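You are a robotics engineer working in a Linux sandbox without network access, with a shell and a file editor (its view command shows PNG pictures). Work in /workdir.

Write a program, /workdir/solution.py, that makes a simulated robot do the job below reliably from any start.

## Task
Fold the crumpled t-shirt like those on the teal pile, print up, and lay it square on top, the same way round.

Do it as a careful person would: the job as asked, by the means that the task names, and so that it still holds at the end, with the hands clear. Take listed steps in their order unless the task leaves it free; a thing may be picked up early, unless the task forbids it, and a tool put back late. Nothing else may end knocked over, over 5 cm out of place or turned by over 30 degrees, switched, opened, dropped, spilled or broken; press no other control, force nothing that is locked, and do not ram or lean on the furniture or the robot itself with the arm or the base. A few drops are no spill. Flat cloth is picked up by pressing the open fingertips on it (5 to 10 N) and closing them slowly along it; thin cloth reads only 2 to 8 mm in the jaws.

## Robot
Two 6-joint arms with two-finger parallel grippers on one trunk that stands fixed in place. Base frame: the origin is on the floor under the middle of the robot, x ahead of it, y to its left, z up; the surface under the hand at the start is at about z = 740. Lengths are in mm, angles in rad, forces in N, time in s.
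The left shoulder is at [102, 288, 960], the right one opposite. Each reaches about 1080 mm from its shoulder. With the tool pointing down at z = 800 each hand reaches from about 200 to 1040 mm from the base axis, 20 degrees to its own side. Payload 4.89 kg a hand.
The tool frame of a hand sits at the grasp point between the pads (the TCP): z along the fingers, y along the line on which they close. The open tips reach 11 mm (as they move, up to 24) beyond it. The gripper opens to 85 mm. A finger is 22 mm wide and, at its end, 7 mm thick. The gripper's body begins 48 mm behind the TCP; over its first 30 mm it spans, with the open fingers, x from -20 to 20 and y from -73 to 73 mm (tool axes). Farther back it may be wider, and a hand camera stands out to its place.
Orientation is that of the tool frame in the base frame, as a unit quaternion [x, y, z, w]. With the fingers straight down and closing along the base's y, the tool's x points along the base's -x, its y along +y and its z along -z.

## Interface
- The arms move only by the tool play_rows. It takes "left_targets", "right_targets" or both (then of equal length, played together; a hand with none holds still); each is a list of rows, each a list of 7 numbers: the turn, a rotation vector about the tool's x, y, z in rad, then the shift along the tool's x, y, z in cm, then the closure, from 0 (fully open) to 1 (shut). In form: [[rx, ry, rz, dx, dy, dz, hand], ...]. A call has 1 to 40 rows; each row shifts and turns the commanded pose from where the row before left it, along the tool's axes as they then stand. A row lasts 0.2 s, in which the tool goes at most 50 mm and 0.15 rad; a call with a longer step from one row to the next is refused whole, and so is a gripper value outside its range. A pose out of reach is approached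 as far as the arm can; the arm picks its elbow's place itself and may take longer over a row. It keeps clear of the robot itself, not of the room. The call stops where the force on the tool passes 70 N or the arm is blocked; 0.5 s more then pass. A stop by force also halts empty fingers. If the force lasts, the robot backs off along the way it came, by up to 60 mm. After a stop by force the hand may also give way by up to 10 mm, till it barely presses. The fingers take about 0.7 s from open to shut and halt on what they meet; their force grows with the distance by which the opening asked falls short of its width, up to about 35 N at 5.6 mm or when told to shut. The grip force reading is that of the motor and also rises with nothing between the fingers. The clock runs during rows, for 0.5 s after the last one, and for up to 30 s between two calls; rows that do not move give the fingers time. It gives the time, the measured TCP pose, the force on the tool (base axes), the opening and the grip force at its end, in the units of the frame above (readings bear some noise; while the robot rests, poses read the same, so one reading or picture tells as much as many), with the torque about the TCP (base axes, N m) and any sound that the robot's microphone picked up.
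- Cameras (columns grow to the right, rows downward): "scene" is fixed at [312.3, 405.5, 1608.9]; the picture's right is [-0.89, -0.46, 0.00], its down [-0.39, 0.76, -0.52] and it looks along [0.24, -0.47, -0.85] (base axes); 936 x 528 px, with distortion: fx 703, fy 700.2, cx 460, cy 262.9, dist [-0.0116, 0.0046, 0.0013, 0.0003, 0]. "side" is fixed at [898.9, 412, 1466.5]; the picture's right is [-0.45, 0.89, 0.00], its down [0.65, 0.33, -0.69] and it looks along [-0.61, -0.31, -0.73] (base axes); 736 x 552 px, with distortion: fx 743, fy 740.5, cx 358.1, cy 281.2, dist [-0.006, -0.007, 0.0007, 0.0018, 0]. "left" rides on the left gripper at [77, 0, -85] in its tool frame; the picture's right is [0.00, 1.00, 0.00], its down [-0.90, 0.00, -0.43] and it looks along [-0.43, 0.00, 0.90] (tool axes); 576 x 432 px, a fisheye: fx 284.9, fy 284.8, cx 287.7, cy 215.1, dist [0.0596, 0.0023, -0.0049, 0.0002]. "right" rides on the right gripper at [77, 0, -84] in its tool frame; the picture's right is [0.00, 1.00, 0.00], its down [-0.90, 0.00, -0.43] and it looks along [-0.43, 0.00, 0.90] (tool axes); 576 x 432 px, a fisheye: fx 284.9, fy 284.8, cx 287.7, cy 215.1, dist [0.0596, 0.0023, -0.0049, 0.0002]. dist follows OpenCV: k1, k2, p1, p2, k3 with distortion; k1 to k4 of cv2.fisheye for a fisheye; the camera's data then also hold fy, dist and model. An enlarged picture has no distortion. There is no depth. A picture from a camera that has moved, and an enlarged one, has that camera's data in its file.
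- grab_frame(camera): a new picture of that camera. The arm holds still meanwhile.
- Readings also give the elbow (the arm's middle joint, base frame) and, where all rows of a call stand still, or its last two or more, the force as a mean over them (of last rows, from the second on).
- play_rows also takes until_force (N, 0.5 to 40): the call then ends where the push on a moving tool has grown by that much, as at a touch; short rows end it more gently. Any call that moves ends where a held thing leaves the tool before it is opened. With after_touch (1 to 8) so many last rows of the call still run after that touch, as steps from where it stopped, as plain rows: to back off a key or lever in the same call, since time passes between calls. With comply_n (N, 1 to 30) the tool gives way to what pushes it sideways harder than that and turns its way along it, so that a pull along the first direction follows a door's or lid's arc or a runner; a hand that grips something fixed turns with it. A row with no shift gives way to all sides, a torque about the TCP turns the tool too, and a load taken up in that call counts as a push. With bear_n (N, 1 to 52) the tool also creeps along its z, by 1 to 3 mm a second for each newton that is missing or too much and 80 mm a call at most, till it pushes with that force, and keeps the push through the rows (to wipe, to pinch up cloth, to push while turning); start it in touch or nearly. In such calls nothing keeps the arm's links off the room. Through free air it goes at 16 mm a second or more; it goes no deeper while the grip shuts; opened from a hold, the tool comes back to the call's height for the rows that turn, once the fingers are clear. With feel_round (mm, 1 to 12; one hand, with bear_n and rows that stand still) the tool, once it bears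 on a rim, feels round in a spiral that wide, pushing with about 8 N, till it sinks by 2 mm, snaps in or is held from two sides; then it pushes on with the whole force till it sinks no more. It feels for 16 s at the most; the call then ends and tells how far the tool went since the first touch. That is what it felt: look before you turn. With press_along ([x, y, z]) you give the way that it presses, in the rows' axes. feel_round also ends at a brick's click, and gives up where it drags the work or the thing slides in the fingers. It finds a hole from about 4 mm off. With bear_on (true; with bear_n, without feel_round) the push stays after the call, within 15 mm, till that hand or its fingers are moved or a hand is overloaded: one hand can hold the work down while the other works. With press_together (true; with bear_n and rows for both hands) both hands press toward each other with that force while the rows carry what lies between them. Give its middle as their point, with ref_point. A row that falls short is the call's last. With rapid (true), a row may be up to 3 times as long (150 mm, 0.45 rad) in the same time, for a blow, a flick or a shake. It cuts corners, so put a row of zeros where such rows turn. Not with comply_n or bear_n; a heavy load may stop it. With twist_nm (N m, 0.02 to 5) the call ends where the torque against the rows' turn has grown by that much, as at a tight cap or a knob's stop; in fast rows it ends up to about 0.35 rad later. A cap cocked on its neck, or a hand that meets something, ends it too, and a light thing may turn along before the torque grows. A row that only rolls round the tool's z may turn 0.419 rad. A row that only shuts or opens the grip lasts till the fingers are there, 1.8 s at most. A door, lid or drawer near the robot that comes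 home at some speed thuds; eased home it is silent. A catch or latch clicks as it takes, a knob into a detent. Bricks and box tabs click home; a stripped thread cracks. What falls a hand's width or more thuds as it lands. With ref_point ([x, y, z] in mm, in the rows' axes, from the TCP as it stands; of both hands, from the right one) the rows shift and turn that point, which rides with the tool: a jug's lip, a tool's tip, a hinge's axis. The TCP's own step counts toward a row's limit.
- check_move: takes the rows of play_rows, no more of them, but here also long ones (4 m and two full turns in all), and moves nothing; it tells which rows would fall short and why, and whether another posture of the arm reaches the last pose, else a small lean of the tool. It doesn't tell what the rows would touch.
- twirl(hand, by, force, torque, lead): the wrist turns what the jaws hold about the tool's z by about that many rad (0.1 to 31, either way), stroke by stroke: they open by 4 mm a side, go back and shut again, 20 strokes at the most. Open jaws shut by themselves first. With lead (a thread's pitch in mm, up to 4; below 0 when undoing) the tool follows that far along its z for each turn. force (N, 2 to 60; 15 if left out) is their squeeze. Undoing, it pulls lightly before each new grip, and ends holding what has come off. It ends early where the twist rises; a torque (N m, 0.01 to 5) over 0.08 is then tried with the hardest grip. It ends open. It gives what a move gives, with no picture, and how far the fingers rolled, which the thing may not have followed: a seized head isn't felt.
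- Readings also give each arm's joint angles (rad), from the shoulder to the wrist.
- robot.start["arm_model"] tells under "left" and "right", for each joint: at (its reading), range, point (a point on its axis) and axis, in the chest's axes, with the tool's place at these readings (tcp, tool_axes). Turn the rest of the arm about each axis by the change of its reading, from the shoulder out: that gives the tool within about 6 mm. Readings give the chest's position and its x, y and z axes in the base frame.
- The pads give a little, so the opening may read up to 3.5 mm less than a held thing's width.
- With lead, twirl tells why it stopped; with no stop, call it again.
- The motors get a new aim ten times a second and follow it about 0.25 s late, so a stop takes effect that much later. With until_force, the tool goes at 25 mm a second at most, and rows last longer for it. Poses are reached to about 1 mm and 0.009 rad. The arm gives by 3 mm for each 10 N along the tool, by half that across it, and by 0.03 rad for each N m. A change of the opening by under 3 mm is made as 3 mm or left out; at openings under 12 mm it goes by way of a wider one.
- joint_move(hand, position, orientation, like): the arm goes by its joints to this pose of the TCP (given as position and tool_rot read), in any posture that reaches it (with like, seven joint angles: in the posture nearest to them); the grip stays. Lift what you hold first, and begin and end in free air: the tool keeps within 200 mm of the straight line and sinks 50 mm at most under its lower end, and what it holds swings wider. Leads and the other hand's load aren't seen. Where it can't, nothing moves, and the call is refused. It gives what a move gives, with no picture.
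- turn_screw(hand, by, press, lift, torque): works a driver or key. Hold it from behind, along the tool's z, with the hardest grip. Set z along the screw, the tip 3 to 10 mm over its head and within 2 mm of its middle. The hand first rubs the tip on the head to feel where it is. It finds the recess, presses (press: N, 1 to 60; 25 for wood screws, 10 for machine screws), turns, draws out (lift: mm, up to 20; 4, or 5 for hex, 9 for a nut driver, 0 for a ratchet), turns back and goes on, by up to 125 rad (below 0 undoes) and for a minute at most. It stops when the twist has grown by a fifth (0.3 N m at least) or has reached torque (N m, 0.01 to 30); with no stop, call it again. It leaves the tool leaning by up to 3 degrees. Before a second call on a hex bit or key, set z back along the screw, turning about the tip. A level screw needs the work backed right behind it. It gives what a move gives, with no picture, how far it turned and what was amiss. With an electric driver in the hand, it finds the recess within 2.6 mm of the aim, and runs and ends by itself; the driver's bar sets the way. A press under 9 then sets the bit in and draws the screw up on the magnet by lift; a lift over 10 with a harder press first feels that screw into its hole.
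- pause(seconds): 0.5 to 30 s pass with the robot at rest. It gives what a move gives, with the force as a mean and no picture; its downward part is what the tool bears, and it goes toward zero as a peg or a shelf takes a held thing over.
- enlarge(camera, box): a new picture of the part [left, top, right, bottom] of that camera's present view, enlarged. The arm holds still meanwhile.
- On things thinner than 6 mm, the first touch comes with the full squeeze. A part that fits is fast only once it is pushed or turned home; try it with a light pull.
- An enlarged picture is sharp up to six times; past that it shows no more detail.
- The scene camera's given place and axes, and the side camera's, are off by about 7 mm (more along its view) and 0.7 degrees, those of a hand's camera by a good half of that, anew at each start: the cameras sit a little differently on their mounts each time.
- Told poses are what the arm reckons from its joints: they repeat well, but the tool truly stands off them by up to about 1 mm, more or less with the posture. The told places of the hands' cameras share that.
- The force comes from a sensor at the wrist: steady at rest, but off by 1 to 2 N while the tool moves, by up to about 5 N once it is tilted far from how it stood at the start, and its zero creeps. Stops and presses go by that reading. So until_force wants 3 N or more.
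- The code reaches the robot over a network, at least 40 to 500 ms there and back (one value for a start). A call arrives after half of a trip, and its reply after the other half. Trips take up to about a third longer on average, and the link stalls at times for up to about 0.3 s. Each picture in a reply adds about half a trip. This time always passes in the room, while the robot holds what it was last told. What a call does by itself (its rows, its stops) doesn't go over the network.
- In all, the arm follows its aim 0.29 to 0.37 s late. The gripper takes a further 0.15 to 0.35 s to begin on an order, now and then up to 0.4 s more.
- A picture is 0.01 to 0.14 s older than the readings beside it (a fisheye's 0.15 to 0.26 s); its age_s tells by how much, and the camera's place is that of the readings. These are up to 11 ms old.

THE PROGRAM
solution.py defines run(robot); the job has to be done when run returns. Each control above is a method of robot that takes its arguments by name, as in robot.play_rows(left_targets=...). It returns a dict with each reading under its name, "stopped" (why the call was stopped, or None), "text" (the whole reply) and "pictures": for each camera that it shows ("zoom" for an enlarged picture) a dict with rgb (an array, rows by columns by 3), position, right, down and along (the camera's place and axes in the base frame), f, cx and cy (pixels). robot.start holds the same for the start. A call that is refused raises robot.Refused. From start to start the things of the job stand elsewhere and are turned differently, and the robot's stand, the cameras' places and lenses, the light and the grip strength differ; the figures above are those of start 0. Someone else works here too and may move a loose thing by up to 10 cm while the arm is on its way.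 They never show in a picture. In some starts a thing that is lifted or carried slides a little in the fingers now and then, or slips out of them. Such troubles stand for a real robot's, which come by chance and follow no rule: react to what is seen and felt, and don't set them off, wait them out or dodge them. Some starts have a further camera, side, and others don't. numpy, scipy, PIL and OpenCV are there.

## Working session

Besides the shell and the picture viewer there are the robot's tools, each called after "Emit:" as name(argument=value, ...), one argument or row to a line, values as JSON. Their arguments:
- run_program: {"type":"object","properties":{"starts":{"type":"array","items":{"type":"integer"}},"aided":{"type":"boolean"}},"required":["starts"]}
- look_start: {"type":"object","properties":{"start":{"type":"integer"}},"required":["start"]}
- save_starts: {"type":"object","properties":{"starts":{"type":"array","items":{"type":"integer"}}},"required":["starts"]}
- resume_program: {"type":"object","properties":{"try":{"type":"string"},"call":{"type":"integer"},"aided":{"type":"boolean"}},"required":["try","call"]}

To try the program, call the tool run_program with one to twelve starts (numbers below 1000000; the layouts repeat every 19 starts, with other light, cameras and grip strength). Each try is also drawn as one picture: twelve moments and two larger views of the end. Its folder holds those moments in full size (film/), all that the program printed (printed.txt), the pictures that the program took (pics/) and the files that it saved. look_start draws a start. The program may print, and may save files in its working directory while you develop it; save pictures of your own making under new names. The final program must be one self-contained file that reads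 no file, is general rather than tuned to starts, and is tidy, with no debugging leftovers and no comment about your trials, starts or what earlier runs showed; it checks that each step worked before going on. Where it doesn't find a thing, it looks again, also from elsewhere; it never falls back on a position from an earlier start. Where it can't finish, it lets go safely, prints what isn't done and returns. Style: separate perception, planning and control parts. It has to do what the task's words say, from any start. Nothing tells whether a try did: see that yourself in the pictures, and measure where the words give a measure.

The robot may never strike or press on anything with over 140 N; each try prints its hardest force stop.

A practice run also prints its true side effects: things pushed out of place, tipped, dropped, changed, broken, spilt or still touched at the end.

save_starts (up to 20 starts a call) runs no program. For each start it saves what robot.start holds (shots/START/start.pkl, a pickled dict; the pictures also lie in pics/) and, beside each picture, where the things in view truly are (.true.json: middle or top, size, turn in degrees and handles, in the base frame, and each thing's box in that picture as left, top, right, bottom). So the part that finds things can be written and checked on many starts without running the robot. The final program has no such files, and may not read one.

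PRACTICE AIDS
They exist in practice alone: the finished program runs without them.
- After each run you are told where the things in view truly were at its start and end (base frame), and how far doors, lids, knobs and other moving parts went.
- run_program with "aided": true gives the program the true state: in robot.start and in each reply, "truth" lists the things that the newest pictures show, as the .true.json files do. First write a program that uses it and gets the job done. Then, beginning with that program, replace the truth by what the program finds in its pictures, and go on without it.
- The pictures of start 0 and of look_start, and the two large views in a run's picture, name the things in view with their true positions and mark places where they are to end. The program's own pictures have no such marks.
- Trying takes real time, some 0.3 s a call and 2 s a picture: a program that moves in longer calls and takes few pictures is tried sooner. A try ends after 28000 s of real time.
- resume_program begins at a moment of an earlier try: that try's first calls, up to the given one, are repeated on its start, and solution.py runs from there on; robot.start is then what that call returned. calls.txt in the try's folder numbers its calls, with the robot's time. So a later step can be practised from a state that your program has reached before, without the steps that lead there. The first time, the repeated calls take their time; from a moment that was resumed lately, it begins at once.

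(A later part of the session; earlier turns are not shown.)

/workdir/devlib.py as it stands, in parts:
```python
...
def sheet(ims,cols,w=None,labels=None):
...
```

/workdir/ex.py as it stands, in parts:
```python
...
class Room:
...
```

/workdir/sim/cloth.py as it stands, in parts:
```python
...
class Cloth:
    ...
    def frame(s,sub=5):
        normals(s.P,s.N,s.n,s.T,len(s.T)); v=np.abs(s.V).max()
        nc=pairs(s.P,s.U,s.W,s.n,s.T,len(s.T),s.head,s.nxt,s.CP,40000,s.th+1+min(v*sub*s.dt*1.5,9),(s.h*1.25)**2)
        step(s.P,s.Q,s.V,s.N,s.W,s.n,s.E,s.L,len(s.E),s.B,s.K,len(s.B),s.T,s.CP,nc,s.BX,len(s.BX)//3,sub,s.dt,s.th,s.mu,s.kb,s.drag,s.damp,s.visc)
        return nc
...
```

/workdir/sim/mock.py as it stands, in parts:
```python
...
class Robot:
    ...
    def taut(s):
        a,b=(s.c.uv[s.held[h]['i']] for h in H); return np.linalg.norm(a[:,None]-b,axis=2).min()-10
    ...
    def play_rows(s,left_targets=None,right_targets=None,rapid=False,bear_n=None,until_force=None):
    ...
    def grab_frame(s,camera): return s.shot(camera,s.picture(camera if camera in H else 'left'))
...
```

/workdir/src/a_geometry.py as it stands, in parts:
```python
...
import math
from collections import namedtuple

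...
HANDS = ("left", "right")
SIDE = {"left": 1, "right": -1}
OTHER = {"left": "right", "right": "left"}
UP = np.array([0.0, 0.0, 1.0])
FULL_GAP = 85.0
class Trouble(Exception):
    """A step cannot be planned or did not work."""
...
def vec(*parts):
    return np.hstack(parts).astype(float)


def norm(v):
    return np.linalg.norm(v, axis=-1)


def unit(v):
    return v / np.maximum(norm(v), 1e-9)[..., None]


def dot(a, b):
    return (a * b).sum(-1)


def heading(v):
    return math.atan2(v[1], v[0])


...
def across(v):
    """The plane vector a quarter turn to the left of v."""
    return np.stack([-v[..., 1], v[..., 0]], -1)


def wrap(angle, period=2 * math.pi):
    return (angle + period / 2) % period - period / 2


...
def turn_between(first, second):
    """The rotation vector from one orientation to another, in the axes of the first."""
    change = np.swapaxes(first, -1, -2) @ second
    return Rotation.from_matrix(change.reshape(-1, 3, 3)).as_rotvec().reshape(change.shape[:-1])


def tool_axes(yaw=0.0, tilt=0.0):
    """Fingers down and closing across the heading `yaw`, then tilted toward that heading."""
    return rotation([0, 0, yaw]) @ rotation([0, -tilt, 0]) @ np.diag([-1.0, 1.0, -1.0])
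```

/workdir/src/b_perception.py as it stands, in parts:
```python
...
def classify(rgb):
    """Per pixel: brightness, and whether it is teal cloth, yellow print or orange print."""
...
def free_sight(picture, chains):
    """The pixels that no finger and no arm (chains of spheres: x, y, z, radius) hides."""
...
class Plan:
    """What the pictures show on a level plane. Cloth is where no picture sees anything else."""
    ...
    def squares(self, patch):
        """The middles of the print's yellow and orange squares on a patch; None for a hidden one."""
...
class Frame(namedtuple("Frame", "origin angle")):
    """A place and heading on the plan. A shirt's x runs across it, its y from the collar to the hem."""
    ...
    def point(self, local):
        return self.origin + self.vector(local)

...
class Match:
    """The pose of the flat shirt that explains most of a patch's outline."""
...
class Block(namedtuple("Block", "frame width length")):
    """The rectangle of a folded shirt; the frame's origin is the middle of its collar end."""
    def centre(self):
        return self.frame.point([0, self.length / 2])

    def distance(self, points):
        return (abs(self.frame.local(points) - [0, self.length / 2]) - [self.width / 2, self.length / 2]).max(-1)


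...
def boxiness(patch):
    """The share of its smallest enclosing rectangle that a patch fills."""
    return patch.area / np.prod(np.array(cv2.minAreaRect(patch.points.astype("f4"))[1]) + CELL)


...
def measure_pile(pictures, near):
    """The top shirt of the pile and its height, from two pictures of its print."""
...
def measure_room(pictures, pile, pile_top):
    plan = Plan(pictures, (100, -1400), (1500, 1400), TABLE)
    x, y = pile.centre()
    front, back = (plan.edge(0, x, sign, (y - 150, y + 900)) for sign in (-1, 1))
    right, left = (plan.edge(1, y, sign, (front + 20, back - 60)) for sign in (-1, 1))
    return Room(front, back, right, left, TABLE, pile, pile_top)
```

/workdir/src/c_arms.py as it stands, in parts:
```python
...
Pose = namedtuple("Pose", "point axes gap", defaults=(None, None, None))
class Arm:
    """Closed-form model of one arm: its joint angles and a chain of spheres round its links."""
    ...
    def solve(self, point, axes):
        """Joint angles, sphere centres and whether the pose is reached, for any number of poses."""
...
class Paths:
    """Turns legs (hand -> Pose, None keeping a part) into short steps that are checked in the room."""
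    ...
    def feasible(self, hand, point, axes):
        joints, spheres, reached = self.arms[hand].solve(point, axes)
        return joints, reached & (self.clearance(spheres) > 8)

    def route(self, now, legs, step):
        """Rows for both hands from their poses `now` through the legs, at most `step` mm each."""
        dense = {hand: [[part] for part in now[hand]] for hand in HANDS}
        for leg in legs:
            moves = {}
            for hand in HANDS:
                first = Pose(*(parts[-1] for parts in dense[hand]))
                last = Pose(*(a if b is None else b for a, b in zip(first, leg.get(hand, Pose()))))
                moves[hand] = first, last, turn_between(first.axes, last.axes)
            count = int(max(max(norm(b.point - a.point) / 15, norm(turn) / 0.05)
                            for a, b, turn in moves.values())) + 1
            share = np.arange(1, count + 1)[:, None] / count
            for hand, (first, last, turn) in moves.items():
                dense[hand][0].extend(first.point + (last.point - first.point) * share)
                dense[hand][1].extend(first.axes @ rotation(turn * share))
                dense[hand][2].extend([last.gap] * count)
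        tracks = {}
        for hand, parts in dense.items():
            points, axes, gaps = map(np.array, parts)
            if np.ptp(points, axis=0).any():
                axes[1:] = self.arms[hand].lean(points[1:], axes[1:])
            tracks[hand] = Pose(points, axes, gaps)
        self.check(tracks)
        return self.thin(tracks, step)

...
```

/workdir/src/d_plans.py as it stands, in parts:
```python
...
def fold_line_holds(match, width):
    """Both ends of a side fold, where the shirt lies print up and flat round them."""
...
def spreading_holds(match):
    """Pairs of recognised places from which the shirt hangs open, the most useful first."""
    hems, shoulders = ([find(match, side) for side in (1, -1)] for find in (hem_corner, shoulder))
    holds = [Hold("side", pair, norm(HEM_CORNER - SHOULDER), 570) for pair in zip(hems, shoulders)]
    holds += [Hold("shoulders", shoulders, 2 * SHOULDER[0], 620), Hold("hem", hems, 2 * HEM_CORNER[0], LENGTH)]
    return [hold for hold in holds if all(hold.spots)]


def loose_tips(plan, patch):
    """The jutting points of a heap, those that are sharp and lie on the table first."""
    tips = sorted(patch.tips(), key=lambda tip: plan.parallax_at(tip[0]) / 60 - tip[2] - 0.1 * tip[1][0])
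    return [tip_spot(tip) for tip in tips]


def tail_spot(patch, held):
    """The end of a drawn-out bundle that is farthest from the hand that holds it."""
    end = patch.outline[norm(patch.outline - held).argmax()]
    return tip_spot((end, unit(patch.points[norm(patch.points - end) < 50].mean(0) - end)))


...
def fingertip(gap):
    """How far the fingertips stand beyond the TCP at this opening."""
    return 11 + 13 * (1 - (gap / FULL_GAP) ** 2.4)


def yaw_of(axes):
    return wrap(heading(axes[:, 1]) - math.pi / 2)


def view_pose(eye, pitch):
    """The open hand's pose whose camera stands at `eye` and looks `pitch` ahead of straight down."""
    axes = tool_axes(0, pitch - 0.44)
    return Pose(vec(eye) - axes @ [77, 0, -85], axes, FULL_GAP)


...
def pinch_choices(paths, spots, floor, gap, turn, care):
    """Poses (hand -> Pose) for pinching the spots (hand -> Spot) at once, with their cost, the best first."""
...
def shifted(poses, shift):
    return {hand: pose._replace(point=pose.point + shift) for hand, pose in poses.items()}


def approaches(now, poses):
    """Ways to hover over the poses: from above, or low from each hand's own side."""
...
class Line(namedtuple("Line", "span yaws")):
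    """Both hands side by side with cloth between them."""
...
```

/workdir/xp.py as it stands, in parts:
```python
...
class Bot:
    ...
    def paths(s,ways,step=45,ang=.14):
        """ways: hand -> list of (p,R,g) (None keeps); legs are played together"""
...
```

```bash
cd /workdir; export OMP_NUM_THREADS=1
cat > src/e_control.py <<'E'
# --------------------------------------------------------------------------
# Control
# --------------------------------------------------------------------------

FAST, BRISK, CALM, SLOW = 140, 100, 70, 40   # mm a row
PINCH_GAP, PINCH_FORCE = 40.0, 7.0


class Hands:
    """Plays checked paths on the robot and makes sure that they were followed."""

    def __init__(self, robot):
        self.robot, self.state, self.paths = robot, robot.start, Paths(robot.start)
        self.gaps = {hand: FULL_GAP for hand in HANDS}

    def poses(self):
        return {hand: Pose(vec(self.state[hand + "_position"]),
                           Rotation.from_quat(self.state[hand + "_tool_rot"]).as_matrix(), self.gaps[hand])
                for hand in HANDS}

    def holding(self):
        return [hand for hand in HANDS if self.gaps[hand] == 0 and self.state[hand + "_finger_gap"] > 0.7]

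    def span(self):
        return norm(vec(self.state["left_position"]) - self.state["right_position"])

    def call(self, rows, **options):
        try:
            self.state = self.robot.play_rows(**{hand + "_targets": r for hand, r in rows.items()}, **options)
        except self.robot.Refused as refusal:
            raise Trouble(f"a move was refused: {refusal}")
        for hand, r in rows.items():
            self.gaps[hand] = FULL_GAP * (1 - r[-1][6])

    def move(self, legs, step):
        tracks, held = self.paths.route(self.poses(), legs, step), self.holding()
        rows = {}
        for hand in {hand for leg in legs for hand in leg}:
            points, axes, gaps = tracks[hand]
            shifts = (np.diff(points, axis=0)[:, None] @ axes[:-1])[:, 0] / 10
            rows[hand] = np.c_[turn_between(axes[:-1], axes[1:]), shifts, 1 - gaps[1:] / FULL_GAP].tolist()
        for first in range(0, len(tracks["left"].point) - 1, 40):
            self.call({hand: r[first:first + 40] for hand, r in rows.items()},
                      **({"rapid": True} if step > 48 else {}))
            if self.state["stopped"]:
                raise Trouble(f"a move was stopped: {self.state['stopped']}")
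        for hand, pose in self.poses().items():
            if norm(pose.point - tracks[hand].point[-1]) > 20:
                raise Trouble(f"the {hand} hand fell short")
        self.check_hold(held)

    def check_hold(self, hands):
        for hand in set(hands) - set(self.holding()):
            raise Trouble(f"the {hand} hand has no cloth")

    def choose(self, options):
        """The first list of legs that the arms can follow from where they are."""
        reason = Trouble("the hands cannot get there")
        for legs in options:
            try:
                self.paths.route(self.poses(), legs, FAST)
                return legs
            except Trouble as trouble:
                reason = trouble
        raise reason

    def set_gaps(self, hands, gaps, **options):
        self.call({hand: [[0.0] * 6 + [1 - gap / FULL_GAP] for gap in gaps] for hand in hands}, **options)

    def pinch(self, choices):
        """Presses the open fingertips on the cloth at the first poses that can be reached, and shuts them."""
        now = self.poses()
        legs = self.choose(way for poses in choices for way in approaches(now, poses))
        self.move(legs, FAST)
        self.move([shifted(legs[-1], -23 * UP)], 20)
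        self.set_gaps(legs[-1], [0], bear_n=PINCH_FORCE)
        self.check_hold(legs[-1])

    def stretch(self, most, force):
        """Draws the hands apart until the cloth between them is taut."""
        now = self.poses()
        apart = unit(now["left"].point - now["right"].point)
        reach = max(most - self.span(), 10) / 2
        for share in (1, 0.7, 0.4, 0.1):
            ends = {hand: now[hand].point + SIDE[hand] * apart * reach * share for hand in HANDS}
            if all(self.paths.feasible(hand, ends[hand], now[hand].axes)[1] for hand in HANDS):
                break
        count = math.ceil(reach * share / 20)
        self.call({hand: [[0.0, 0.0, 0.0, *((ends[hand] - pose.point) @ pose.axes / count / 10).tolist(), 1.0]] * count
                   for hand, pose in now.items()}, until_force=force)
        self.check_hold(HANDS)

    def release(self, hands):
        """Opens the fingers and draws them up out of the cloth."""
        self.set_gaps(hands, [PINCH_GAP])
        now = self.poses()
        self.move(self.choose([{hand: Pose(now[hand].point + 70 * UP - back * now[hand].axes[:, 2])
                                for hand in hands}] for back in (40, 0)), 46)

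    def pictures(self, hands):
        """New pictures from the hands' cameras, classified and with the robot masked out."""
        pictures = []
        for hand in hands:
            picture = dict(self.robot.grab_frame(camera=hand)["pictures"][hand])
            picture.update({key: vec(picture[key]) for key in ("position", "right", "down", "along")})
            picture["classes"] = classify(picture["rgb"])
            picture["free"] = free_sight(picture, self.paths.in_view(hand, self.poses()))
            pictures.append(picture)
        return pictures
E
python3 - <<'E'
s=open('/workdir/src/c_arms.py').read()
s=s.replace('''    def route(self, now, legs, step):''','''    def in_view(self, hand, poses):
        """Chains of spheres round what a hand's camera sees of the robot: its fingers and the other arm."""
        own, other = poses[hand], poses[OTHER[hand]]
        fingers = [np.c_[own.point + np.array([[0, side * 46, 6], [0, side * 52, -30]]) @ own.axes.T, [11, 13]]
                   for side in (1, -1)]
        arm = np.c_[self.arms[OTHER[hand]].solve(other.point, other.axes)[1], Arm.RADII]
        return fingers + [np.vstack([arm[:12], arm[:11:-1], vec(other.point, 45)])]

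    def route(self, now, legs, step):''')
open('/workdir/src/c_arms.py','w').write(s)
E
cat > src/f_job.py <<'E'
# --------------------------------------------------------------------------
# The job
# --------------------------------------------------------------------------

TIP = fingertip(0)
ROUNDS = 30


class Job:
    """Looks at the shirt, takes the step that its state calls for, and looks again."""

    def __init__(self, robot):
        self.hands = Hands(robot)
        self.paths = self.hands.paths
        self.room = None
        self.tried = Counter()

    # Looking

    def survey(self):
        for middle in (0, -250, 250):
            pictures = []
            for pitch in (0.35, 0.75):
                self.hands.move(self.hands.choose(
                    [{hand: view_pose((400, middle + SIDE[hand] * 330, z), pitch) for hand in HANDS}]
                    for z in (1480, 1400, 1300)), FAST)
                pictures += self.hands.pictures(HANDS)
            patches = Plan(pictures, (100, -1400), (1500, 1400)).patches()
            for patch in sorted(patches, key=lambda p: -boxiness(p) * p.area)[:2]:
                try:
                    self.room = self.paths.room = measure_room(pictures, *self.look_at_pile(patch.centre))
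                    return
                except Trouble as trouble:
                    print(f"Looking again: {trouble}.")
        raise Trouble("the pile and its table were not found")

    def look_at_pile(self, near):
        pictures = []
        for y in (near[1] + 220, near[1] - 20):
            self.hands.move(self.hands.choose([{"right": view_pose((x, y, 1270), math.atan2(near[0] - x, 500) + 0.2)}]
                                              for x in np.maximum(near[0] - [60, 140, 220], 330)), FAST)
            pictures += self.hands.pictures(["right"])
        return measure_pile(pictures, near)

    def eye(self, y, z):
        """A place from which a camera sees the table from its front to its back."""
        x = np.clip(self.room.front + 130, 330, 450)
        return view_pose((x, y, z), math.atan2(self.room.front - 60 - x, z - TABLE) + 0.72)

    def look(self, y, hands=HANDS):
        """The plan and the loose shirt on it, looking first at `y` and then from elsewhere."""
        room = self.room
        for middle in (y, self.middle() - 200, self.middle() + 200):
            offset = 240 * (len(hands) - 1)
            self.hands.move(self.hands.choose(
                [{hand: self.eye(share * middle + SIDE[hand] * offset, z) for hand in hands}]
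                for z in (1480, 1400, 1300) for share in (1, 0.7, 0.3)), FAST)
            plan = Plan(self.hands.pictures(hands), (room.front - 12, room.right), (room.back, room.left))
            patches = plan.patches(room.pile.distance(plan.grid) > 45)
            if patches:
                return plan, patches[0]
        raise Trouble("the shirt is not in view")

    def middle(self):
        """The y at which both hands best work on the free part of the table."""
        return np.clip(0, self.room.pile.centre()[1] + 590, self.room.left - 400)

    # Taking and laying down

    def take(self, options, turn=0.0, care=1.0, floor=TABLE):
        """Pinches by the cheapest of some assignments (hand -> Spot)."""
        choices = [choice for spots in options
                   for choice in pinch_choices(self.paths, spots, floor, PINCH_GAP, turn, care)]
        self.hands.pinch(poses for _, poses in sorted(choices, key=lambda choice: choice[0]))

    def take_pair(self, left, right, care=1.0):
        self.take([{"left": left, "right": right}], wrap(math.pi / 2 - heading(left.point - right.point)), care)

    def take_hold(self, hold, care=1.0):
        """Pinches both spots, each with the hand on its side, or crosswise where they lie fore and aft."""
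        left, right = sorted(hold.spots, key=lambda spot: -spot.point[1])
        if not any(pinch_choices(self.paths, {"left": left, "right": right}, TABLE, PINCH_GAP, 0, care)):
            left, right = right, left
        self.take_pair(left, right, care)

    def line(self):
        """The two holding hands as they will stand side by side."""
        now = self.hands.poses()
        turn = wrap(math.pi / 2 - heading(now["left"].point - now["right"].point))
        return Line(self.hands.span(), {hand: np.clip(wrap(yaw_of(now[hand].axes) + turn), -2.2, 2.2)
                                        for hand in HANDS})

    def hang(self, places, height):
        """Lifts the cloth with both hands to hang at the first of the places (x, y) that they reach."""
        now, line = self.hands.poses(), self.line()
        x, y = (now["left"].point + now["right"].point)[:2] / 2
        self.hands.move(self.hands.choose(
            [shifted(now, 60 * UP), turned._replace(span=line.span - 20).at(np.clip(x, 450, 680), y, TABLE + rise),
             turned.at(*place, TABLE + height)]
            for place in places for rise in (300, 130)
            for turned in (line, line._replace(yaws=dict.fromkeys(HANDS, 0)))), BRISK)

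    def spread(self, most, depth):
        """Hangs the cloth taut between both hands and drags it flat onto the table, away from the robot."""
        room, y = self.room, self.middle()
        end = min(max(room.front - 60, 360) + depth, room.back - 80)
        start = max(end - depth - 130, 320)
        self.hang([(start + ahead, y) for ahead in (0, 60, 120)], depth + TIP + 40)
        self.hands.stretch(most, 3)
        line = self.line()
        line = line._replace(span=line.span - 15)
        self.hands.move(self.hands.choose(
            [turned.at(x - 50, y, TABLE + 70), turned.at(x, y, TABLE + 40)] for x in end - np.arange(0, 300, 25)
            for turned in (line, line._replace(yaws=dict.fromkeys(HANDS, 0)))), CALM)
        self.hands.release(HANDS)

    def draw_out(self, hand):
        """Hangs the shirt from one hand, lays it out long, takes its lowest end too and spreads it."""
        room, other, side = self.room, OTHER[hand], SIDE[hand]
        now = self.hands.poses()
        x = np.clip(room.front + 280, 520, 680)
        first, last = (room.pile.centre()[1] + 290, room.left - 110)[::side]
        rest = {other: Pose(vec(380, SIDE[other] * 450, 1300), tool_axes(), FULL_GAP)}
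        self.hands.move(self.hands.choose(
            [{hand: Pose(now[hand].point + 100 * UP), **rest},
             {hand: Pose(vec(x - nearer, first + side * along, TABLE + 850), tool_axes())}]
            for along in range(0, 500, 60) for nearer in (0, 80)), FAST)
        first = self.hands.poses()[hand].point[1]
        last = first + side * min(830, side * (last - first))
        self.hands.move(self.hands.choose([{hand: Pose(vec(x, last - side * short, TABLE + 90), tool_axes())}]
                                          for short in (0, 60, 120, 180)), BRISK)
        held = self.hands.poses()[hand].point[:2]
        tail = tail_spot(self.look(held[1] - side * 650, [other])[1], held)
        self.take([{other: tail}])
        self.spread(860, 500)

    def fold_sides(self, hold):
        """Lifts one side fold, so that its flap falls behind, and lays the rest down in a zigzag."""
        room, y, width = self.room, self.middle(), self.room.pile.width
        self.take_hold(hold, care=4)
        now = self.hands.poses()
        way = np.sign(dot(across(now["right"].point[:2] - now["left"].point[:2]), self.body - now["left"].point[:2]))
        turn = max(room.front + 90, 380) + width * (way > 0)
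        self.hang([(turn - way * (hold.depth - width + 90), y)], hold.depth + TIP + 30)
        self.hands.stretch(hold.span + 40, 4)
        line = self.line()
        line = line._replace(span=line.span - 4)
        self.hands.move([line.at(turn, y, TABLE + width + TIP)], 46)
        self.hands.move([line.at(turn - way * (width - 10), y, TABLE + TIP + 18)], 46)
        self.hands.release(HANDS)

    # Deciding

    def step(self):
        plan, patch = self.look(self.middle())
        match = Match(patch, plan.squares(patch))
        self.body = patch.centre
        if self.is_strip(plan, patch):
            return True
        folds = list(fold_line_holds(match, self.room.pile.width))
        holds = spreading_holds(match) if match.quality > 500 else []
        if folds:
            self.fold_sides(min(folds, key=lambda hold: sum(spot.point[0] for spot in hold.spots)))
        elif holds:
            hold = min(holds, key=lambda h: self.tried[h.name] + 0.6 * (h.name != "side")
                       + sum(spot.point[0] for spot in h.spots) / 5000)
            self.tried[hold.name] += 0.4
            self.take_hold(hold)
            self.spread(hold.span + 60, hold.depth)
        else:
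            tips = loose_tips(plan, patch)
            spot = tips[self.tried["tip"] % min(len(tips), 3)]
            self.tried["tip"] += 1
            self.take([{"left": spot}])
            self.draw_out("left")
        return False

    def is_strip(self, plan, patch):
        size = sorted(cv2.minAreaRect(patch.points.astype("f4"))[1])
        return boxiness(patch) > 0.8 and size[0] < 380 and size[1] > 600

    def recover(self):
        """Gets on from a failed step: a shirt that hangs from one hand is drawn out, else it is let go."""
        self.hands.set_gaps([hand for hand in HANDS if self.hands.gaps[hand] == 0] or HANDS, [0, 0])
        now = self.hands.poses()
        high = [hand for hand in self.hands.holding() if now[hand].point[2] > TABLE + 150]
        if high:
            self.hands.set_gaps([OTHER[high[0]]], [FULL_GAP])
            self.draw_out(high[0])
        else:
            self.hands.release(HANDS)

    def work(self):
        self.survey()
        action = self.step
        for _ in range(ROUNDS):
            try:
                if action():
                    return
                action = self.step
            except Trouble as trouble:
                print(f"Trying again: {trouble}.")
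                action = self.recover
        raise Trouble("the shirt is not folded on the pile")


def run(robot):
    try:
        Job(robot).work()
    except Trouble as trouble:
        print(f"Not done: {trouble}.")
E
sed -i 's/from collections import namedtuple/from collections import Counter, namedtuple/' src/a_geometry.py
cat > mk.py <<'E'
"""concatenate the parts; with an argument, append a dev harness"""
import sys,glob
src='\n\n'.join(open(f).read() for f in sorted(glob.glob('/workdir/src/[a-z]_*.py')))
open('/workdir/final.py','w').write(src)
if len(sys.argv)>1:
    src+='\n\n'+open('/workdir/hx/base.py').read()+'\n\n'+''.join(open(f'/workdir/hx/{a}.py').read() for a in sys.argv[1:] if a!='base')
open('/workdir/solution.py','w').write(src)
E
mkdir -p hx; cat > hx/base.py <<'E'
# ---- dev harness: logging
import os as _os, re as _re, time as _time, pickle as _pickle, sys as _sys, traceback as _tb
_log=open('log.txt','a',buffering=1); _t0=_time.time(); _n=[0]
def say(*a): print(*a,file=_log)
_print=print
def print(*a): say('>>',*a); _print(*[str(x)[:150] for x in a])
def _who(): return '/'.join([f.name for f in _tb.extract_stack() if f.filename==_who.__code__.co_filename and f.name not in('run','work','step','_call','_who','call','move','set_gaps','_pictures')][-2:])
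_oc=Hands.call
def _call(s,rows,**o):
    _oc(s,rows,**o); _n[0]+=1; st=s.state
    say(f"#{_n[0]} {_who()} n{len(next(iter(rows.values())))} real {_time.time()-_t0:.0f} clk {st['clock']} {(st['stopped'] or '')[:70]}",*[f"{h[0]}{np.round(st[h+'_position']).astype(int).tolist()} F{st[h+'_contact_force']} gap {st[h+'_finger_gap']} gf {st[h+'_grip_force']}" for h in HANDS if h in rows])
    extra=[l[:200] for l in st['text'].split('\n') if l and not _re.match(r'(clock|left_|right_|chest|left joints|right joints|stopped in row)',l)]
    if extra: say('    ',extra)
Hands.call=_call
_op=Hands.pictures
def _pictures(s,hands):
    ps=_op(s,hands); _n[0]+=len(ps)
    _pickle.dump(([{k:v for k,v in p.items() if k!='classes'} for p in ps],s.paths.room and [*s.paths.room[:5],[*s.paths.room.pile.frame,*s.paths.room.pile[1:]],s.paths.room.pile_top]),open(f'p{_n[0]:03d}.pkl','wb')); say(f'#{_n[0]} pictures',hands); return ps
Hands.pictures=_pictures
def snap(job,cam='scene'):
    r=job.hands.robot.grab_frame(camera=cam); _n[0]+=1; cv2.imwrite(f's{_n[0]:03d}_{cam}.jpg',r['pictures'][cam]['rgb'][:,:,::-1]); return r
_os_=Job.survey
def _survey(s):
    _os_(s); r=s.room; say('room',np.round(r[:5]),'pile',r.pile.centre().round(),round(math.degrees(r.pile.frame.angle),1),np.round(r.pile[1:]),round(r.pile_top))
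Job.survey=_survey
_om=Match.__init__
def _match(s,patch,sq):
    _om(s,patch,sq); say('match',round(s.quality),'up',s.print_up,'area',patch.area,'holds',[h.name for h in spreading_holds(s)],len(list(fold_line_holds(s,286))))
Match.__init__=_match
_ot=Job.take_hold
def _take(s,hold,**k): say('HOLD',hold.name,[sp.point.round().tolist() for sp in hold.spots]); _ot(s,hold,**k)
Job.take_hold=_take
START=int(_re.search(r'start(\d+)',_os.getcwd()).group(1))
E
cat > hx/survey.py <<'E'
def run(robot):
    j=Job(robot)
    try: j.survey(); plan,patch=j.look(j.middle()); say([s.point.round() for s in loose_tips(plan,patch)])
    except Trouble as t: print(t)
E
python3 mk.py survey; python3 loc.py solution.py a 0 1 7 14; tail -n 3 loc/a_start*/log.txt; cat loc/a_start*/printed.txt
```

```text
0:0 real 0 sim 3 active 0 open 0.16  [] CRASH   File "/workdir/solution.py", line 1019, in say |     def say(*a): print(*a,file=_log) |                  ~~~~~^^^^^^^^^^^^^^ | TypeError: print() got an unexpected keyword argument 'file'
1:1 real 0 sim 2 active 0 open 0.15  [] CRASH   File "/workdir/solution.py", line 1019, in say |     def say(*a): print(*a,file=_log) |                  ~~~~~^^^^^^^^^^^^^^ | TypeError: print() got an unexpected keyword argument 'file'
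7:7 real 0 sim 2 active 0 open 0.15  [] CRASH   File "/workdir/solution.py", line 1019, in say |     def say(*a): print(*a,file=_log) |                  ~~~~~^^^^^^^^^^^^^^ | TypeError: print() got an unexpected keyword argument 'file'
14:14 real 0 sim 3 active 0 open 0.17  [] CRASH   File "/workdir/solution.py", line 1019, in say |     def say(*a): print(*a,file=_log) |                  ~~~~~^^^^^^^^^^^^^^ | TypeError: print() got an unexpected keyword argument 'file'
==> loc/a_start0_0/log.txt <==

==> loc/a_start14_14/log.txt <==

==> loc/a_start1_1/log.txt <==

==> loc/a_start7_7/log.txt <==
Traceback (most recent call last):
  File "/workdir/loc.py", line 11, in one
    try: runpy.run_path(prog)['run'](r)
         ~~~~~~~~~~~~~~~~~~~~~~~~~~~^^^
  File "/workdir/solution.py", line 1053, in run
    try: j.survey(); plan,patch=j.look(j.middle()); say([s.point.round() for s in loose_tips(plan,patch)])
         ~~~~~~~~^^
  File "/workdir/solution.py", line 1039, in _survey
    _os_(s); r=s.room; say('room',np.round(r[:5]),'pile',r.pile.centre().round(),round(math.degrees(r.pile.frame.angle),1),np.round(r.pile[1:]),round(r.pile_top))
    ~~~~^^^
  File "/workdir/solution.py", line 826, in survey
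    self.hands.move(self.hands.choose(
    ~~~~~~~~~~~~~~~^^^^^^^^^^^^^^^^^^^
  File "/workdir/solution.py", line 734, in move
    self.call({hand: r[first:first + 40] for hand, r in rows.items()},
    ~~~~~~~~~^^^^^^^^^^^^^^^^^^^^^^^^^^^^^^^^^^^^^^^^^^^^^^^^^^^^^^^^^
  File "/workdir/solution.py", line 1026, in _call
    say(f"#{_n[0]} {_who()} n{len(next(iter(rows.values())))} real {_time.time()-_t0:.0f} clk {st['clock']} {(st['stopped'] or '')[:70]}",*[f"{h[0]}{np.round(st[h+'_position']).astype(int).tolist()} F{st[h+'_contact_force']} gap {st[h+'_finger_gap']} gf {st[h+'_grip_force']}" for h in HANDS if h in rows])
    ~~~^^^^^^^^^^^^^^^^^^^^^^^^^^^^^^^^^^^^^^^^^^^^^^^^^^^^^^^^^^^^^^^^^^^^^^^^^^^^^^^^^^^^^^^^^^^^^^^^^^^^^^^^^^^^^^^^^^^^^^^^^^^^^^^^^^^^^^^^^^^^^^^^^^^^^^^^^^^^^^^^^^^^^^^^^^^^^^^^^^^^^^^^^^^^^^^^^^^^^^^^^^^^^^^^^^^^^^^^^^^^^^^^^^^^^^^^^^^^^^^^^^^^^^^^^^^^^^^^^^^^^^^^^^^^^^^^^^^^^^^^^^^^^^^^^^^^^^^^^^^
  File "/workdir/solution.py", line 1019, in say
    def say(*a): print(*a,file=_log)
                 ~~~~~^^^^^^^^^^^^^^
TypeError: print() got an unexpected keyword argument 'file'
Traceback (most recent call last):
  File "/workdir/loc.py", line 11, in one
    try: runpy.run_path(prog)['run'](r)
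         ~~~~~~~~~~~~~~~~~~~~~~~~~~~^^^
  File "/workdir/solution.py", line 1053, in run
    try: j.survey(); plan,patch=j.look(j.middle()); say([s.point.round() for s in loose_tips(plan,patch)])
         ~~~~~~~~^^
  File "/workdir/solution.py", line 1039, in _survey
    _os_(s); r=s.room; say('room',np.round(r[:5]),'pile',r.pile.centre().round(),round(math.degrees(r.pile.frame.angle),1),np.round(r.pile[1:]),round(r.pile_top))
    ~~~~^^^
  File "/workdir/solution.py", line 826, in survey
    self.hands.move(self.hands.choose(
    ~~~~~~~~~~~~~~~^^^^^^^^^^^^^^^^^^^
  File "/workdir/solution.py", line 734, in move
    self.call({hand: r[first:first + 40] for hand, r in rows.items()},
    ~~~~~~~~~^^^^^^^^^^^^^^^^^^^^^^^^^^^^^^^^^^^^^^^^^^^^^^^^^^^^^^^^^
  File "/workdir/solution.py", line 1026, in _call
    say(f"#{_n[0]} {_who()} n{len(next(iter(rows.values())))} real {_time.time()-_t0:.0f} clk {st['clock']} {(st['stopped'] or '')[:70]}",*[f"{h[0]}{np.round(st[h+'_position']).astype(int).tolist()} F{st[h+'_contact_force']} gap {st[h+'_finger_gap']} gf {st[h+'_grip_force']}" for h in HANDS if h in rows])
    ~~~^^^^^^^^^^^^^^^^^^^^^^^^^^^^^^^^^^^^^^^^^^^^^^^^^^^^^^^^^^^^^^^^^^^^^^^^^^^^^^^^^^^^^^^^^^^^^^^^^^^^^^^^^^^^^^^^^^^^^^^^^^^^^^^^^^^^^^^^^^^^^^^^^^^^^^^^^^^^^^^^^^^^^^^^^^^^^^^^^^^^^^^^^^^^^^^^^^^^^^^^^^^^^^^^^^^^^^^^^^^^^^^^^^^^^^^^^^^^^^^^^^^^^^^^^^^^^^^^^^^^^^^^^^^^^^^^^^^^^^^^^^^^^^^^^^^^^^^^^^^
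  File "/workdir/solution.py", line 1019, in say
    def say(*a): print(*a,file=_log)
                 ~~~~~^^^^^^^^^^^^^^
TypeError: print() got an unexpected keyword argument 'file'
Traceback (most recent call last):
  File "/workdir/loc.py", line 11, in one
    try: runpy.run_path(prog)['run'](r)
         ~~~~~~~~~~~~~~~~~~~~~~~~~~~^^^
  File "/workdir/solution.py", line 1053, in run
    try: j.survey(); plan,patch=j.look(j.middle()); say([s.point.round() for s in loose_tips(plan,patch)])
         ~~~~~~~~^^
  File "/workdir/solution.py", line 1039, in _survey
    _os_(s); r=s.room; say('room',np.round(r[:5]),'pile',r.pile.centre().round(),round(math.degrees(r.pile.frame.angle),1),np.round(r.pile[1:]),round(r.pile_top))
    ~~~~^^^
  File "/workdir/solution.py", line 826, in survey
    self.hands.move(self.hands.choose(
    ~~~~~~~~~~~~~~~^^^^^^^^^^^^^^^^^^^
  File "/workdir/solution.py", line 734, in move
    self.call({hand: r[first:first + 40] for hand, r in rows.items()},
    ~~~~~~~~~^^^^^^^^^^^^^^^^^^^^^^^^^^^^^^^^^^^^^^^^^^^^^^^^^^^^^^^^^
  File "/workdir/solution.py", line 1026, in _call
    say(f"#{_n[0]} {_who()} n{len(next(iter(rows.values())))} real {_time.time()-_t0:.0f} clk {st['clock']} {(st['stopped'] or '')[:70]}",*[f"{h[0]}{np.round(st[h+'_position']).astype(int).tolist()} F{st[h+'_contact_force']} gap {st[h+'_finger_gap']} gf {st[h+'_grip_force']}" for h in HANDS if h in rows])
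    ~~~^^^^^^^^^^^^^^^^^^^^^^^^^^^^^^^^^^^^^^^^^^^^^^^^^^^^^^^^^^^^^^^^^^^^^^^^^^^^^^^^^^^^^^^^^^^^^^^^^^^^^^^^^^^^^^^^^^^^^^^^^^^^^^^^^^^^^^^^^^^^^^^^^^^^^^^^^^^^^^^^^^^^^^^^^^^^^^^^^^^^^^^^^^^^^^^^^^^^^^^^^^^^^^^^^^^^^^^^^^^^^^^^^^^^^^^^^^^^^^^^^^^^^^^^^^^^^^^^^^^^^^^^^^^^^^^^^^^^^^^^^^^^^^^^^^^^^^^^^^^
  File "/workdir/solution.py", line 1019, in say
    def say(*a): print(*a,file=_log)
                 ~~~~~^^^^^^^^^^^^^^
TypeError: print() got an unexpected keyword argument 'file'
Traceback (most recent call last):
  File "/workdir/loc.py", line 11, in one
    try: runpy.run_path(prog)['run'](r)
         ~~~~~~~~~~~~~~~~~~~~~~~~~~~^^^
  File "/workdir/solution.py", line 1053, in run
    try: j.survey(); plan,patch=j.look(j.middle()); say([s.point.round() for s in loose_tips(plan,patch)])
         ~~~~~~~~^^
  File "/workdir/solution.py", line 1039, in _survey
    _os_(s); r=s.room; say('room',np.round(r[:5]),'pile',r.pile.centre().round(),round(math.degrees(r.pile.frame.angle),1),np.round(r.pile[1:]),round(r.pile_top))
    ~~~~^^^
  File "/workdir/solution.py", line 826, in survey
    self.hands.move(self.hands.choose(
    ~~~~~~~~~~~~~~~^^^^^^^^^^^^^^^^^^^
  File "/workdir/solution.py", line 734, in move
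    self.call({hand: r[first:first + 40] for hand, r in rows.items()},
    ~~~~~~~~~^^^^^^^^^^^^^^^^^^^^^^^^^^^^^^^^^^^^^^^^^^^^^^^^^^^^^^^^^
  File "/workdir/solution.py", line 1026, in _call
    say(f"#{_n[0]} {_who()} n{len(next(iter(rows.values())))} real {_time.time()-_t0:.0f} clk {st['clock']} {(st['stopped'] or '')[:70]}",*[f"{h[0]}{np.round(st[h+'_position']).astype(int).tolist()} F{st[h+'_contact_force']} gap {st[h+'_finger_gap']} gf {st[h+'_grip_force']}" for h in HANDS if h in rows])
    ~~~^^^^^^^^^^^^^^^^^^^^^^^^^^^^^^^^^^^^^^^^^^^^^^^^^^^^^^^^^^^^^^^^^^^^^^^^^^^^^^^^^^^^^^^^^^^^^^^^^^^^^^^^^^^^^^^^^^^^^^^^^^^^^^^^^^^^^^^^^^^^^^^^^^^^^^^^^^^^^^^^^^^^^^^^^^^^^^^^^^^^^^^^^^^^^^^^^^^^^^^^^^^^^^^^^^^^^^^^^^^^^^^^^^^^^^^^^^^^^^^^^^^^^^^^^^^^^^^^^^^^^^^^^^^^^^^^^^^^^^^^^^^^^^^^^^^^^^^^^^^
  File "/workdir/solution.py", line 1019, in say
    def say(*a): print(*a,file=_log)
                 ~~~~~^^^^^^^^^^^^^^
TypeError: print() got an unexpected keyword argument 'file'
```

```bash
cd /workdir; export OMP_NUM_THREADS=1; sed -i 's/^def say(\*a): print(/def say(*a): _print(/' hx/base.py
python3 mk.py survey; python3 loc.py solution.py a 0 1 7 14 | cut -c1-400; grep -hE '^(room|>>|\[)' loc/a_start*/log.txt | cut -c1-200
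```

```text
0:0 real 2 sim 8 active 0 open 0.16  [] 
1:1 real 2 sim 8 active 0 open 0.15  [] 
7:7 real 2 sim 8 active 0 open 0.15  [] 
14:14 real 2 sim 9 active 0 open 0.17  [] 
room [ 253. 1030. -626.  811.  740.] pile [ 503. -379.] 90.0 [284. 372.] 777
[array([535., 128.]), array([572.,  65.]), array([686.,  62.]), array([517., 239.]), array([591., 300.]), array([661., 293.]), array([721., 211.])]
room [  298.  1075. -1172.   268.   740.] pile [ 549. -921.] 90.2 [286. 373.] 780
[array([ 438., -321.]), array([ 525., -288.]), array([ 697., -383.]), array([ 634., -497.]), array([ 422., -396.]), array([ 559., -499.]), array([ 609., -288.])]
room [ 400. 1165. -869.  562.  740.] pile [ 654. -620.] 90.6 [285. 371.] 778
[array([606.,  69.]), array([712., 144.]), array([615., -32.]), array([831., -69.]), array([691., -86.]), array([828.,  17.])]
room [ 505. 1288. -788.  652.  740.] pile [ 755. -527.] 90.1 [286. 372.] 781
[array([665.,  56.]), array([691., 142.]), array([850., 149.]), array([755., -42.]), array([906.,  73.]), array([887.,  14.])]
```

Emit:
run_program(
  starts=[0,1,3,7,11,13,14,15,16,17,18,12],
)

```text
start 0: the program ran to its end; ended at 12 s after 13 calls; force stops 0; side effects: none; picture: runs/006_start0/film.png
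truly, at the start (base frame, mm): teal t-shirt middle [607.0, 203.0, 781.0], its own corners (two of the hem, then the upper outer ends) [[494.0, 290.0, 742.0], [614.0, 220.0, 741.0], [500.0, 159.0, 743.0], [569.0, 300.0, 741.0]], the middle of its top edge [736.0, 146.0, 749.0], 13% lying open
truly, at the end (base frame, mm): teal t-shirt middle [607.0, 203.0, 781.0], its own corners (two of the hem, then the upper outer ends) [[494.0, 290.0, 742.0], [614.0, 220.0, 741.0], [500.0, 159.0, 743.0], [569.0, 300.0, 741.0]], the middle of its top edge [736.0, 146.0, 749.0], 13% lying open

start 1: the program ran to its end; ended at 15 s after 13 calls; force stops 0; side effects: none; picture: runs/006_start1/film.png
truly, at the start (base frame, mm): teal t-shirt middle [724.0, 5.0, 781.0], its own corners (two of the hem, then the upper outer ends) [[583.0, 25.0, 742.0], [721.0, 23.0, 741.0], [652.0, -85.0, 743.0], [643.0, 71.0, 741.0]], the middle of its top edge [864.0, 18.0, 749.0], 13% lying open; folded teal t-shirt middle [652.0, -624.0, 769.0], turned -89.0 degrees; folded teal t-shirt middle [669.0, -619.0, 749.0], turned -91.0 degrees
truly, at the end (base frame, mm): teal t-shirt middle [724.0, 5.0, 781.0], its own corners (two of the hem, then the upper outer ends) [[583.0, 25.0, 742.0], [721.0, 23.0, 741.0], [652.0, -85.0, 743.0], [643.0, 71.0, 741.0]], the middle of its top edge [864.0, 18.0, 749.0], 13% lying open

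start 3: the program ran to its end; ended at 15 s after 13 calls; force stops 0; side effects: none; picture: runs/006_start3/film.png
truly, at the start (base frame, mm): teal t-shirt middle [571.0, 191.0, 781.0], its own corners (two of the hem, then the upper outer ends) [[440.0, 248.0, 742.0], [573.0, 209.0, 741.0], [478.0, 123.0, 743.0], [510.0, 276.0, 741.0]], the middle of its top edge [710.0, 169.0, 749.0], 13% lying open
truly, at the end (base frame, mm): teal t-shirt middle [571.0, 191.0, 781.0], its own corners (two of the hem, then the upper outer ends) [[440.0, 248.0, 742.0], [573.0, 209.0, 741.0], [478.0, 123.0, 743.0], [510.0, 276.0, 741.0]], the middle of its top edge [710.0, 169.0, 749.0], 13% lying open

start 7: the program ran to its end; ended at 38 s after 41 calls; force stops 0; side effects: none; picture: runs/006_start7/film.png
truly, at the start (base frame, mm): teal t-shirt middle [765.0, 75.0, 781.0], its own corners (two of the hem, then the upper outer ends) [[631.0, 124.0, 742.0], [766.0, 94.0, 741.0], [677.0, 1.0, 743.0], [699.0, 156.0, 741.0]], the middle of its top edge [905.0, 61.0, 749.0], 13% lying open; folded teal t-shirt middle [752.0, -524.0, 769.0], turned -89.0 degrees; folded teal t-shirt middle [769.0, -519.0, 749.0], turned -91.0 degrees
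truly, at the end (base frame, mm): teal t-shirt middle [765.0, 75.0, 781.0], its own corners (two of the hem, then the upper outer ends) [[631.0, 124.0, 742.0], [766.0, 94.0, 741.0], [677.0, 1.0, 743.0], [699.0, 156.0, 741.0]], the middle of its top edge [905.0, 61.0, 749.0], 13% lying open
Looking again: an edge of the table is not in view.
Looking again: the pile's print is not in view.
Looking again: an edge of the table is not in view.
Looking again: the pile's print is not in view.

start 11: the program ran to its end; ended at 13 s after 13 calls; force stops 0; side effects: none; picture: runs/006_start11/film.png
truly, at the start (base frame, mm): teal t-shirt middle [678.0, 37.0, 781.0], its own corners (two of the hem, then the upper outer ends) [[552.0, 105.0, 742.0], [681.0, 55.0, 741.0], [579.0, -22.0, 743.0], [624.0, 127.0, 741.0]], the middle of its top edge [814.0, 3.0, 749.0], 13% lying open; folded teal t-shirt middle [602.0, -574.0, 769.0], turned -89.0 degrees; folded teal t-shirt middle [619.0, -569.0, 749.0], turned -91.0 degrees
truly, at the end (base frame, mm): teal t-shirt middle [678.0, 37.0, 781.0], its own corners (two of the hem, then the upper outer ends) [[552.0, 105.0, 742.0], [681.0, 55.0, 741.0], [579.0, -22.0, 743.0], [624.0, 127.0, 741.0]], the middle of its top edge [814.0, 3.0, 749.0], 13% lying open

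start 13: the program ran to its end; ended at 13 s after 13 calls; force stops 0; side effects: none; picture: runs/006_start13/film.png
truly, at the start (base frame, mm): teal t-shirt middle [623.0, 32.0, 781.0], its own corners (two of the hem, then the upper outer ends) [[483.0, 58.0, 742.0], [621.0, 50.0, 741.0], [548.0, -55.0, 743.0], [544.0, 101.0, 741.0]], the middle of its top edge [763.0, 42.0, 749.0], 13% lying open
truly, at the end (base frame, mm): teal t-shirt middle [623.0, 32.0, 781.0], its own corners (two of the hem, then the upper outer ends) [[483.0, 58.0, 742.0], [621.0, 50.0, 741.0], [548.0, -55.0, 743.0], [544.0, 101.0, 741.0]], the middle of its top edge [763.0, 42.0, 749.0], 13% lying open

start 14: the program ran to its end; ended at 12 s after 13 calls; force stops 0; side effects: none; picture: runs/006_start14/film.png
truly, at the start (base frame, mm): teal t-shirt middle [559.0, -394.0, 781.0], its own corners (two of the hem, then the upper outer ends) [[429.0, -334.0, 742.0], [562.0, -376.0, 741.0], [465.0, -460.0, 743.0], [500.0, -307.0, 741.0]], the middle of its top edge [697.0, -419.0, 749.0], 13% lying open; folded teal t-shirt middle [552.0, -924.0, 769.0], turned -89.0 degrees; folded teal t-shirt middle [569.0, -919.0, 749.0], turned -91.0 degrees
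truly, at the end (base frame, mm): teal t-shirt middle [559.0, -394.0, 781.0], its own corners (two of the hem, then the upper outer ends) [[429.0, -334.0, 742.0], [562.0, -376.0, 741.0], [465.0, -460.0, 743.0], [500.0, -307.0, 741.0]], the middle of its top edge [697.0, -419.0, 749.0], 13% lying open

start 15: the program ran to its end; ended at 14 s after 13 calls; force stops 0; side effects: none; picture: runs/006_start15/film.png
truly, at the start (base frame, mm): teal t-shirt middle [571.0, 1.0, 781.0], its own corners (two of the hem, then the upper outer ends) [[431.0, 31.0, 742.0], [569.0, 19.0, 741.0], [493.0, -84.0, 743.0], [494.0, 73.0, 741.0]], the middle of its top edge [711.0, 6.0, 749.0], 13% lying open
truly, at the end (base frame, mm): teal t-shirt middle [571.0, 1.0, 781.0], its own corners (two of the hem, then the upper outer ends) [[431.0, 31.0, 742.0], [569.0, 19.0, 741.0], [493.0, -84.0, 743.0], [494.0, 73.0, 741.0]], the middle of its top edge [711.0, 6.0, 749.0], 13% lying open

start 16: the program ran to its end; ended at 15 s after 13 calls; force stops 0; side effects: none; picture: runs/006_start16/film.png
truly, at the start (base frame, mm): teal t-shirt middle [783.0, -172.0, 781.0], its own corners (two of the hem, then the upper outer ends) [[643.0, -147.0, 742.0], [781.0, -154.0, 741.0], [708.0, -260.0, 743.0], [704.0, -103.0, 741.0]], the middle of its top edge [923.0, -162.0, 749.0], 13% lying open; folded teal t-shirt middle [702.0, -674.0, 769.0], turned -89.0 degrees; folded teal t-shirt middle [719.0, -669.0, 749.0], turned -91.0 degrees
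truly, at the end (base frame, mm): teal t-shirt middle [783.0, -172.0, 781.0], its own corners (two of the hem, then the upper outer ends) [[643.0, -147.0, 742.0], [781.0, -154.0, 741.0], [708.0, -260.0, 743.0], [704.0, -103.0, 741.0]], the middle of its top edge [923.0, -162.0, 749.0], 13% lying open

start 17: the program ran to its end; ended at 18 s after 13 calls; force stops 0; side effects: none; picture: runs/006_start17/film.png
truly, at the start (base frame, mm): teal t-shirt middle [596.0, 273.0, 781.0], its own corners (two of the hem, then the upper outer ends) [[455.0, 288.0, 742.0], [593.0, 291.0, 741.0], [528.0, 180.0, 743.0], [512.0, 336.0, 741.0]], the middle of its top edge [735.0, 293.0, 749.0], 13% lying open; folded teal t-shirt middle [502.0, -324.0, 769.0], turned -89.0 degrees; folded teal t-shirt middle [519.0, -319.0, 749.0], turned -91.0 degrees
truly, at the end (base frame, mm): teal t-shirt middle [596.0, 273.0, 781.0], its own corners (two of the hem, then the upper outer ends) [[455.0, 288.0, 742.0], [593.0, 291.0, 741.0], [528.0, 180.0, 743.0], [512.0, 336.0, 741.0]], the middle of its top edge [735.0, 293.0, 749.0], 13% lying open

start 18: the program ran to its end; ended at 11 s after 13 calls; force stops 0; side effects: none; picture: runs/006_start18/film.png
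truly, at the start (base frame, mm): teal t-shirt middle [545.0, -18.0, 781.0], its own corners (two of the hem, then the upper outer ends) [[412.0, 32.0, 742.0], [546.0, 1.0, 741.0], [456.0, -91.0, 743.0], [480.0, 64.0, 741.0]], the middle of its top edge [685.0, -33.0, 749.0], 13% lying open
truly, at the end (base frame, mm): teal t-shirt middle [545.0, -18.0, 781.0], its own corners (two of the hem, then the upper outer ends) [[412.0, 32.0, 742.0], [546.0, 1.0, 741.0], [456.0, -91.0, 743.0], [480.0, 64.0, 741.0]], the middle of its top edge [685.0, -33.0, 749.0], 13% lying open

start 12: the program ran to its end; ended at 12 s after 13 calls; force stops 0; side effects: none; picture: runs/006_start12/film.png
truly, at the start (base frame, mm): teal t-shirt middle [535.0, -89.0, 781.0], its own corners (two of the hem, then the upper outer ends) [[395.0, -59.0, 742.0], [533.0, -71.0, 741.0], [457.0, -174.0, 743.0], [458.0, -17.0, 741.0]], the middle of its top edge [675.0, -84.0, 749.0], 13% lying open; folded teal t-shirt middle [452.0, -624.0, 769.0], turned -89.0 degrees; folded teal t-shirt middle [469.0, -619.0, 749.0], turned -91.0 degrees
truly, at the end (base frame, mm): teal t-shirt middle [535.0, -89.0, 781.0], its own corners (two of the hem, then the upper outer ends) [[395.0, -59.0, 742.0], [533.0, -71.0, 741.0], [457.0, -174.0, 743.0], [458.0, -17.0, 741.0]], the middle of its top edge [675.0, -84.0, 749.0], 13% lying open
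```

```bash
cd /workdir; export OMP_NUM_THREADS=1
cat > dv.py <<'E'
import pickle,glob,time,sys,re
for f in ('a_geometry','b_perception','c_arms','d_plans'): exec(compile(open(f'/workdir/src/{f}.py').read(),f,'exec'))
from devlib import load_pic, sheet, ortho
sys.path.insert(0,'/workdir/sim')
PILES={0:(502,-374),1:(652,-624),2:(502,-324),3:(452,-324),4:(652,-524),5:(452,-374),6:(652,-424),7:(752,-524),8:(702,-474),9:(452,-524),10:(652,-524),11:(602,-574),12:(452,-624),13:(552,-574),14:(552,-924),15:(452,-574),16:(702,-674),17:(502,-324),18:(502,-574)}
def load(f):
    ps,r=pickle.load(open(f,'rb'))
    for p in ps: p['classes']=classify(p['rgb'])
    return ps,r and Room(*r[:5],Block(Frame(*r[5][:2]),*r[5][2:]),r[6])
def number(f): return int(re.search(r'start(\d+)',f).group(1))
E
python3 - <<'E'
from dv import *
for d in sorted(glob.glob('runs/006_*'),key=number):
    px,py=PILES[number(d)]; L=open(d+'/log.txt').read().split('\n'); l=[x for x in L if x.startswith('room')]
    if l:
        v=np.array(re.findall(r'-?\d+\.?\d*',l[0]),float); print(number(d),v-[px-255,px+545,py-268,py+1188,740,px,py,90,286,372,779],L[-2][:50])
ims=[]
for f in ['runs/006_start7/p003.pkl','runs/006_start7/p006.pkl','runs/006_start0/p008.pkl','runs/006_start0/p010.pkl','runs/006_start0/p013.pkl']:
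    for p in load(f)[0]:
        im=p['rgb'][:,:,::-1].copy(); im[p['free']==0]=im[p['free']==0]//2+np.array([0,0,100],'u1'); ims.append(im)
cv2.imwrite('v/a.png',sheet(ims,4,480))
E
```

```text
0 [  0.   -8.    4.    0.    0.  -11.   -8.    0.3 -15.  -24.   -7. ] [array([503., 265.]), array([514., 156.]), array([
1 [ -3.  -29.   14.   -8.    0.   -8.   -2.    0.2 -13.  -22.   -5. ] [array([594.,  11.]), array([614.,  63.]), array([
3 [ 14.  -15.   11.   -5.    0.   -5.    0.    0.2 -11.  -21.  -15. ] [array([462., 233.]), array([499., 132.]), array([
7 [  8.   -6.   -5.    9.    0.   -6.  -12.    0.7  -9.  -22.  -14. ] [array([650., 100.]), array([697.,  -1.]), array([
11 [ 11.   -6.   12.   -4.    0.   -6.    3.    0.8 -14.  -24.    1. ] [array([567.,  90.]), array([601., -21.]), array([
12 [ 11.  -24.   20.   -8.    0.   -2.    1.    0.4 -18.  -26.   -5. ] [array([417., -71.]), array([ 480., -167.]), array
13 [-50. -73.  -3. -25.   0. -53.  -7.   1. -15. -25.   2.] [array([501.,  40.]), array([563., -52.]), array([
14 [ 10.   -7.    5.   -8.    0.   -2.   -2.    0.4 -14.  -25.   -4. ] [array([ 450., -348.]), array([ 679., -442.]), arr
15 [  8.  -18.   57.   41.    0.   -3.   43.    0.6 -12.  -24.  -15. ] [array([453.,  10.]), array([515., -85.]), array([
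16 [  7.  -19.   13.   -9.    0.   -5.   -3.    0.1 -13.  -23.   -9. ] [array([ 666., -168.]), array([ 723., -250.]), arr
17 [ 12.   -5.   20.    1.    0.   -2.   -3.    0.1 -14.  -24.   -8. ] [array([478., 284.]), array([726., 272.]), array([
18 [-57. -83.  75.  50.   0. -60.  55.   0. -12. -23. -15.] [array([427.,  13.]), array([660., -36.]), array([
```

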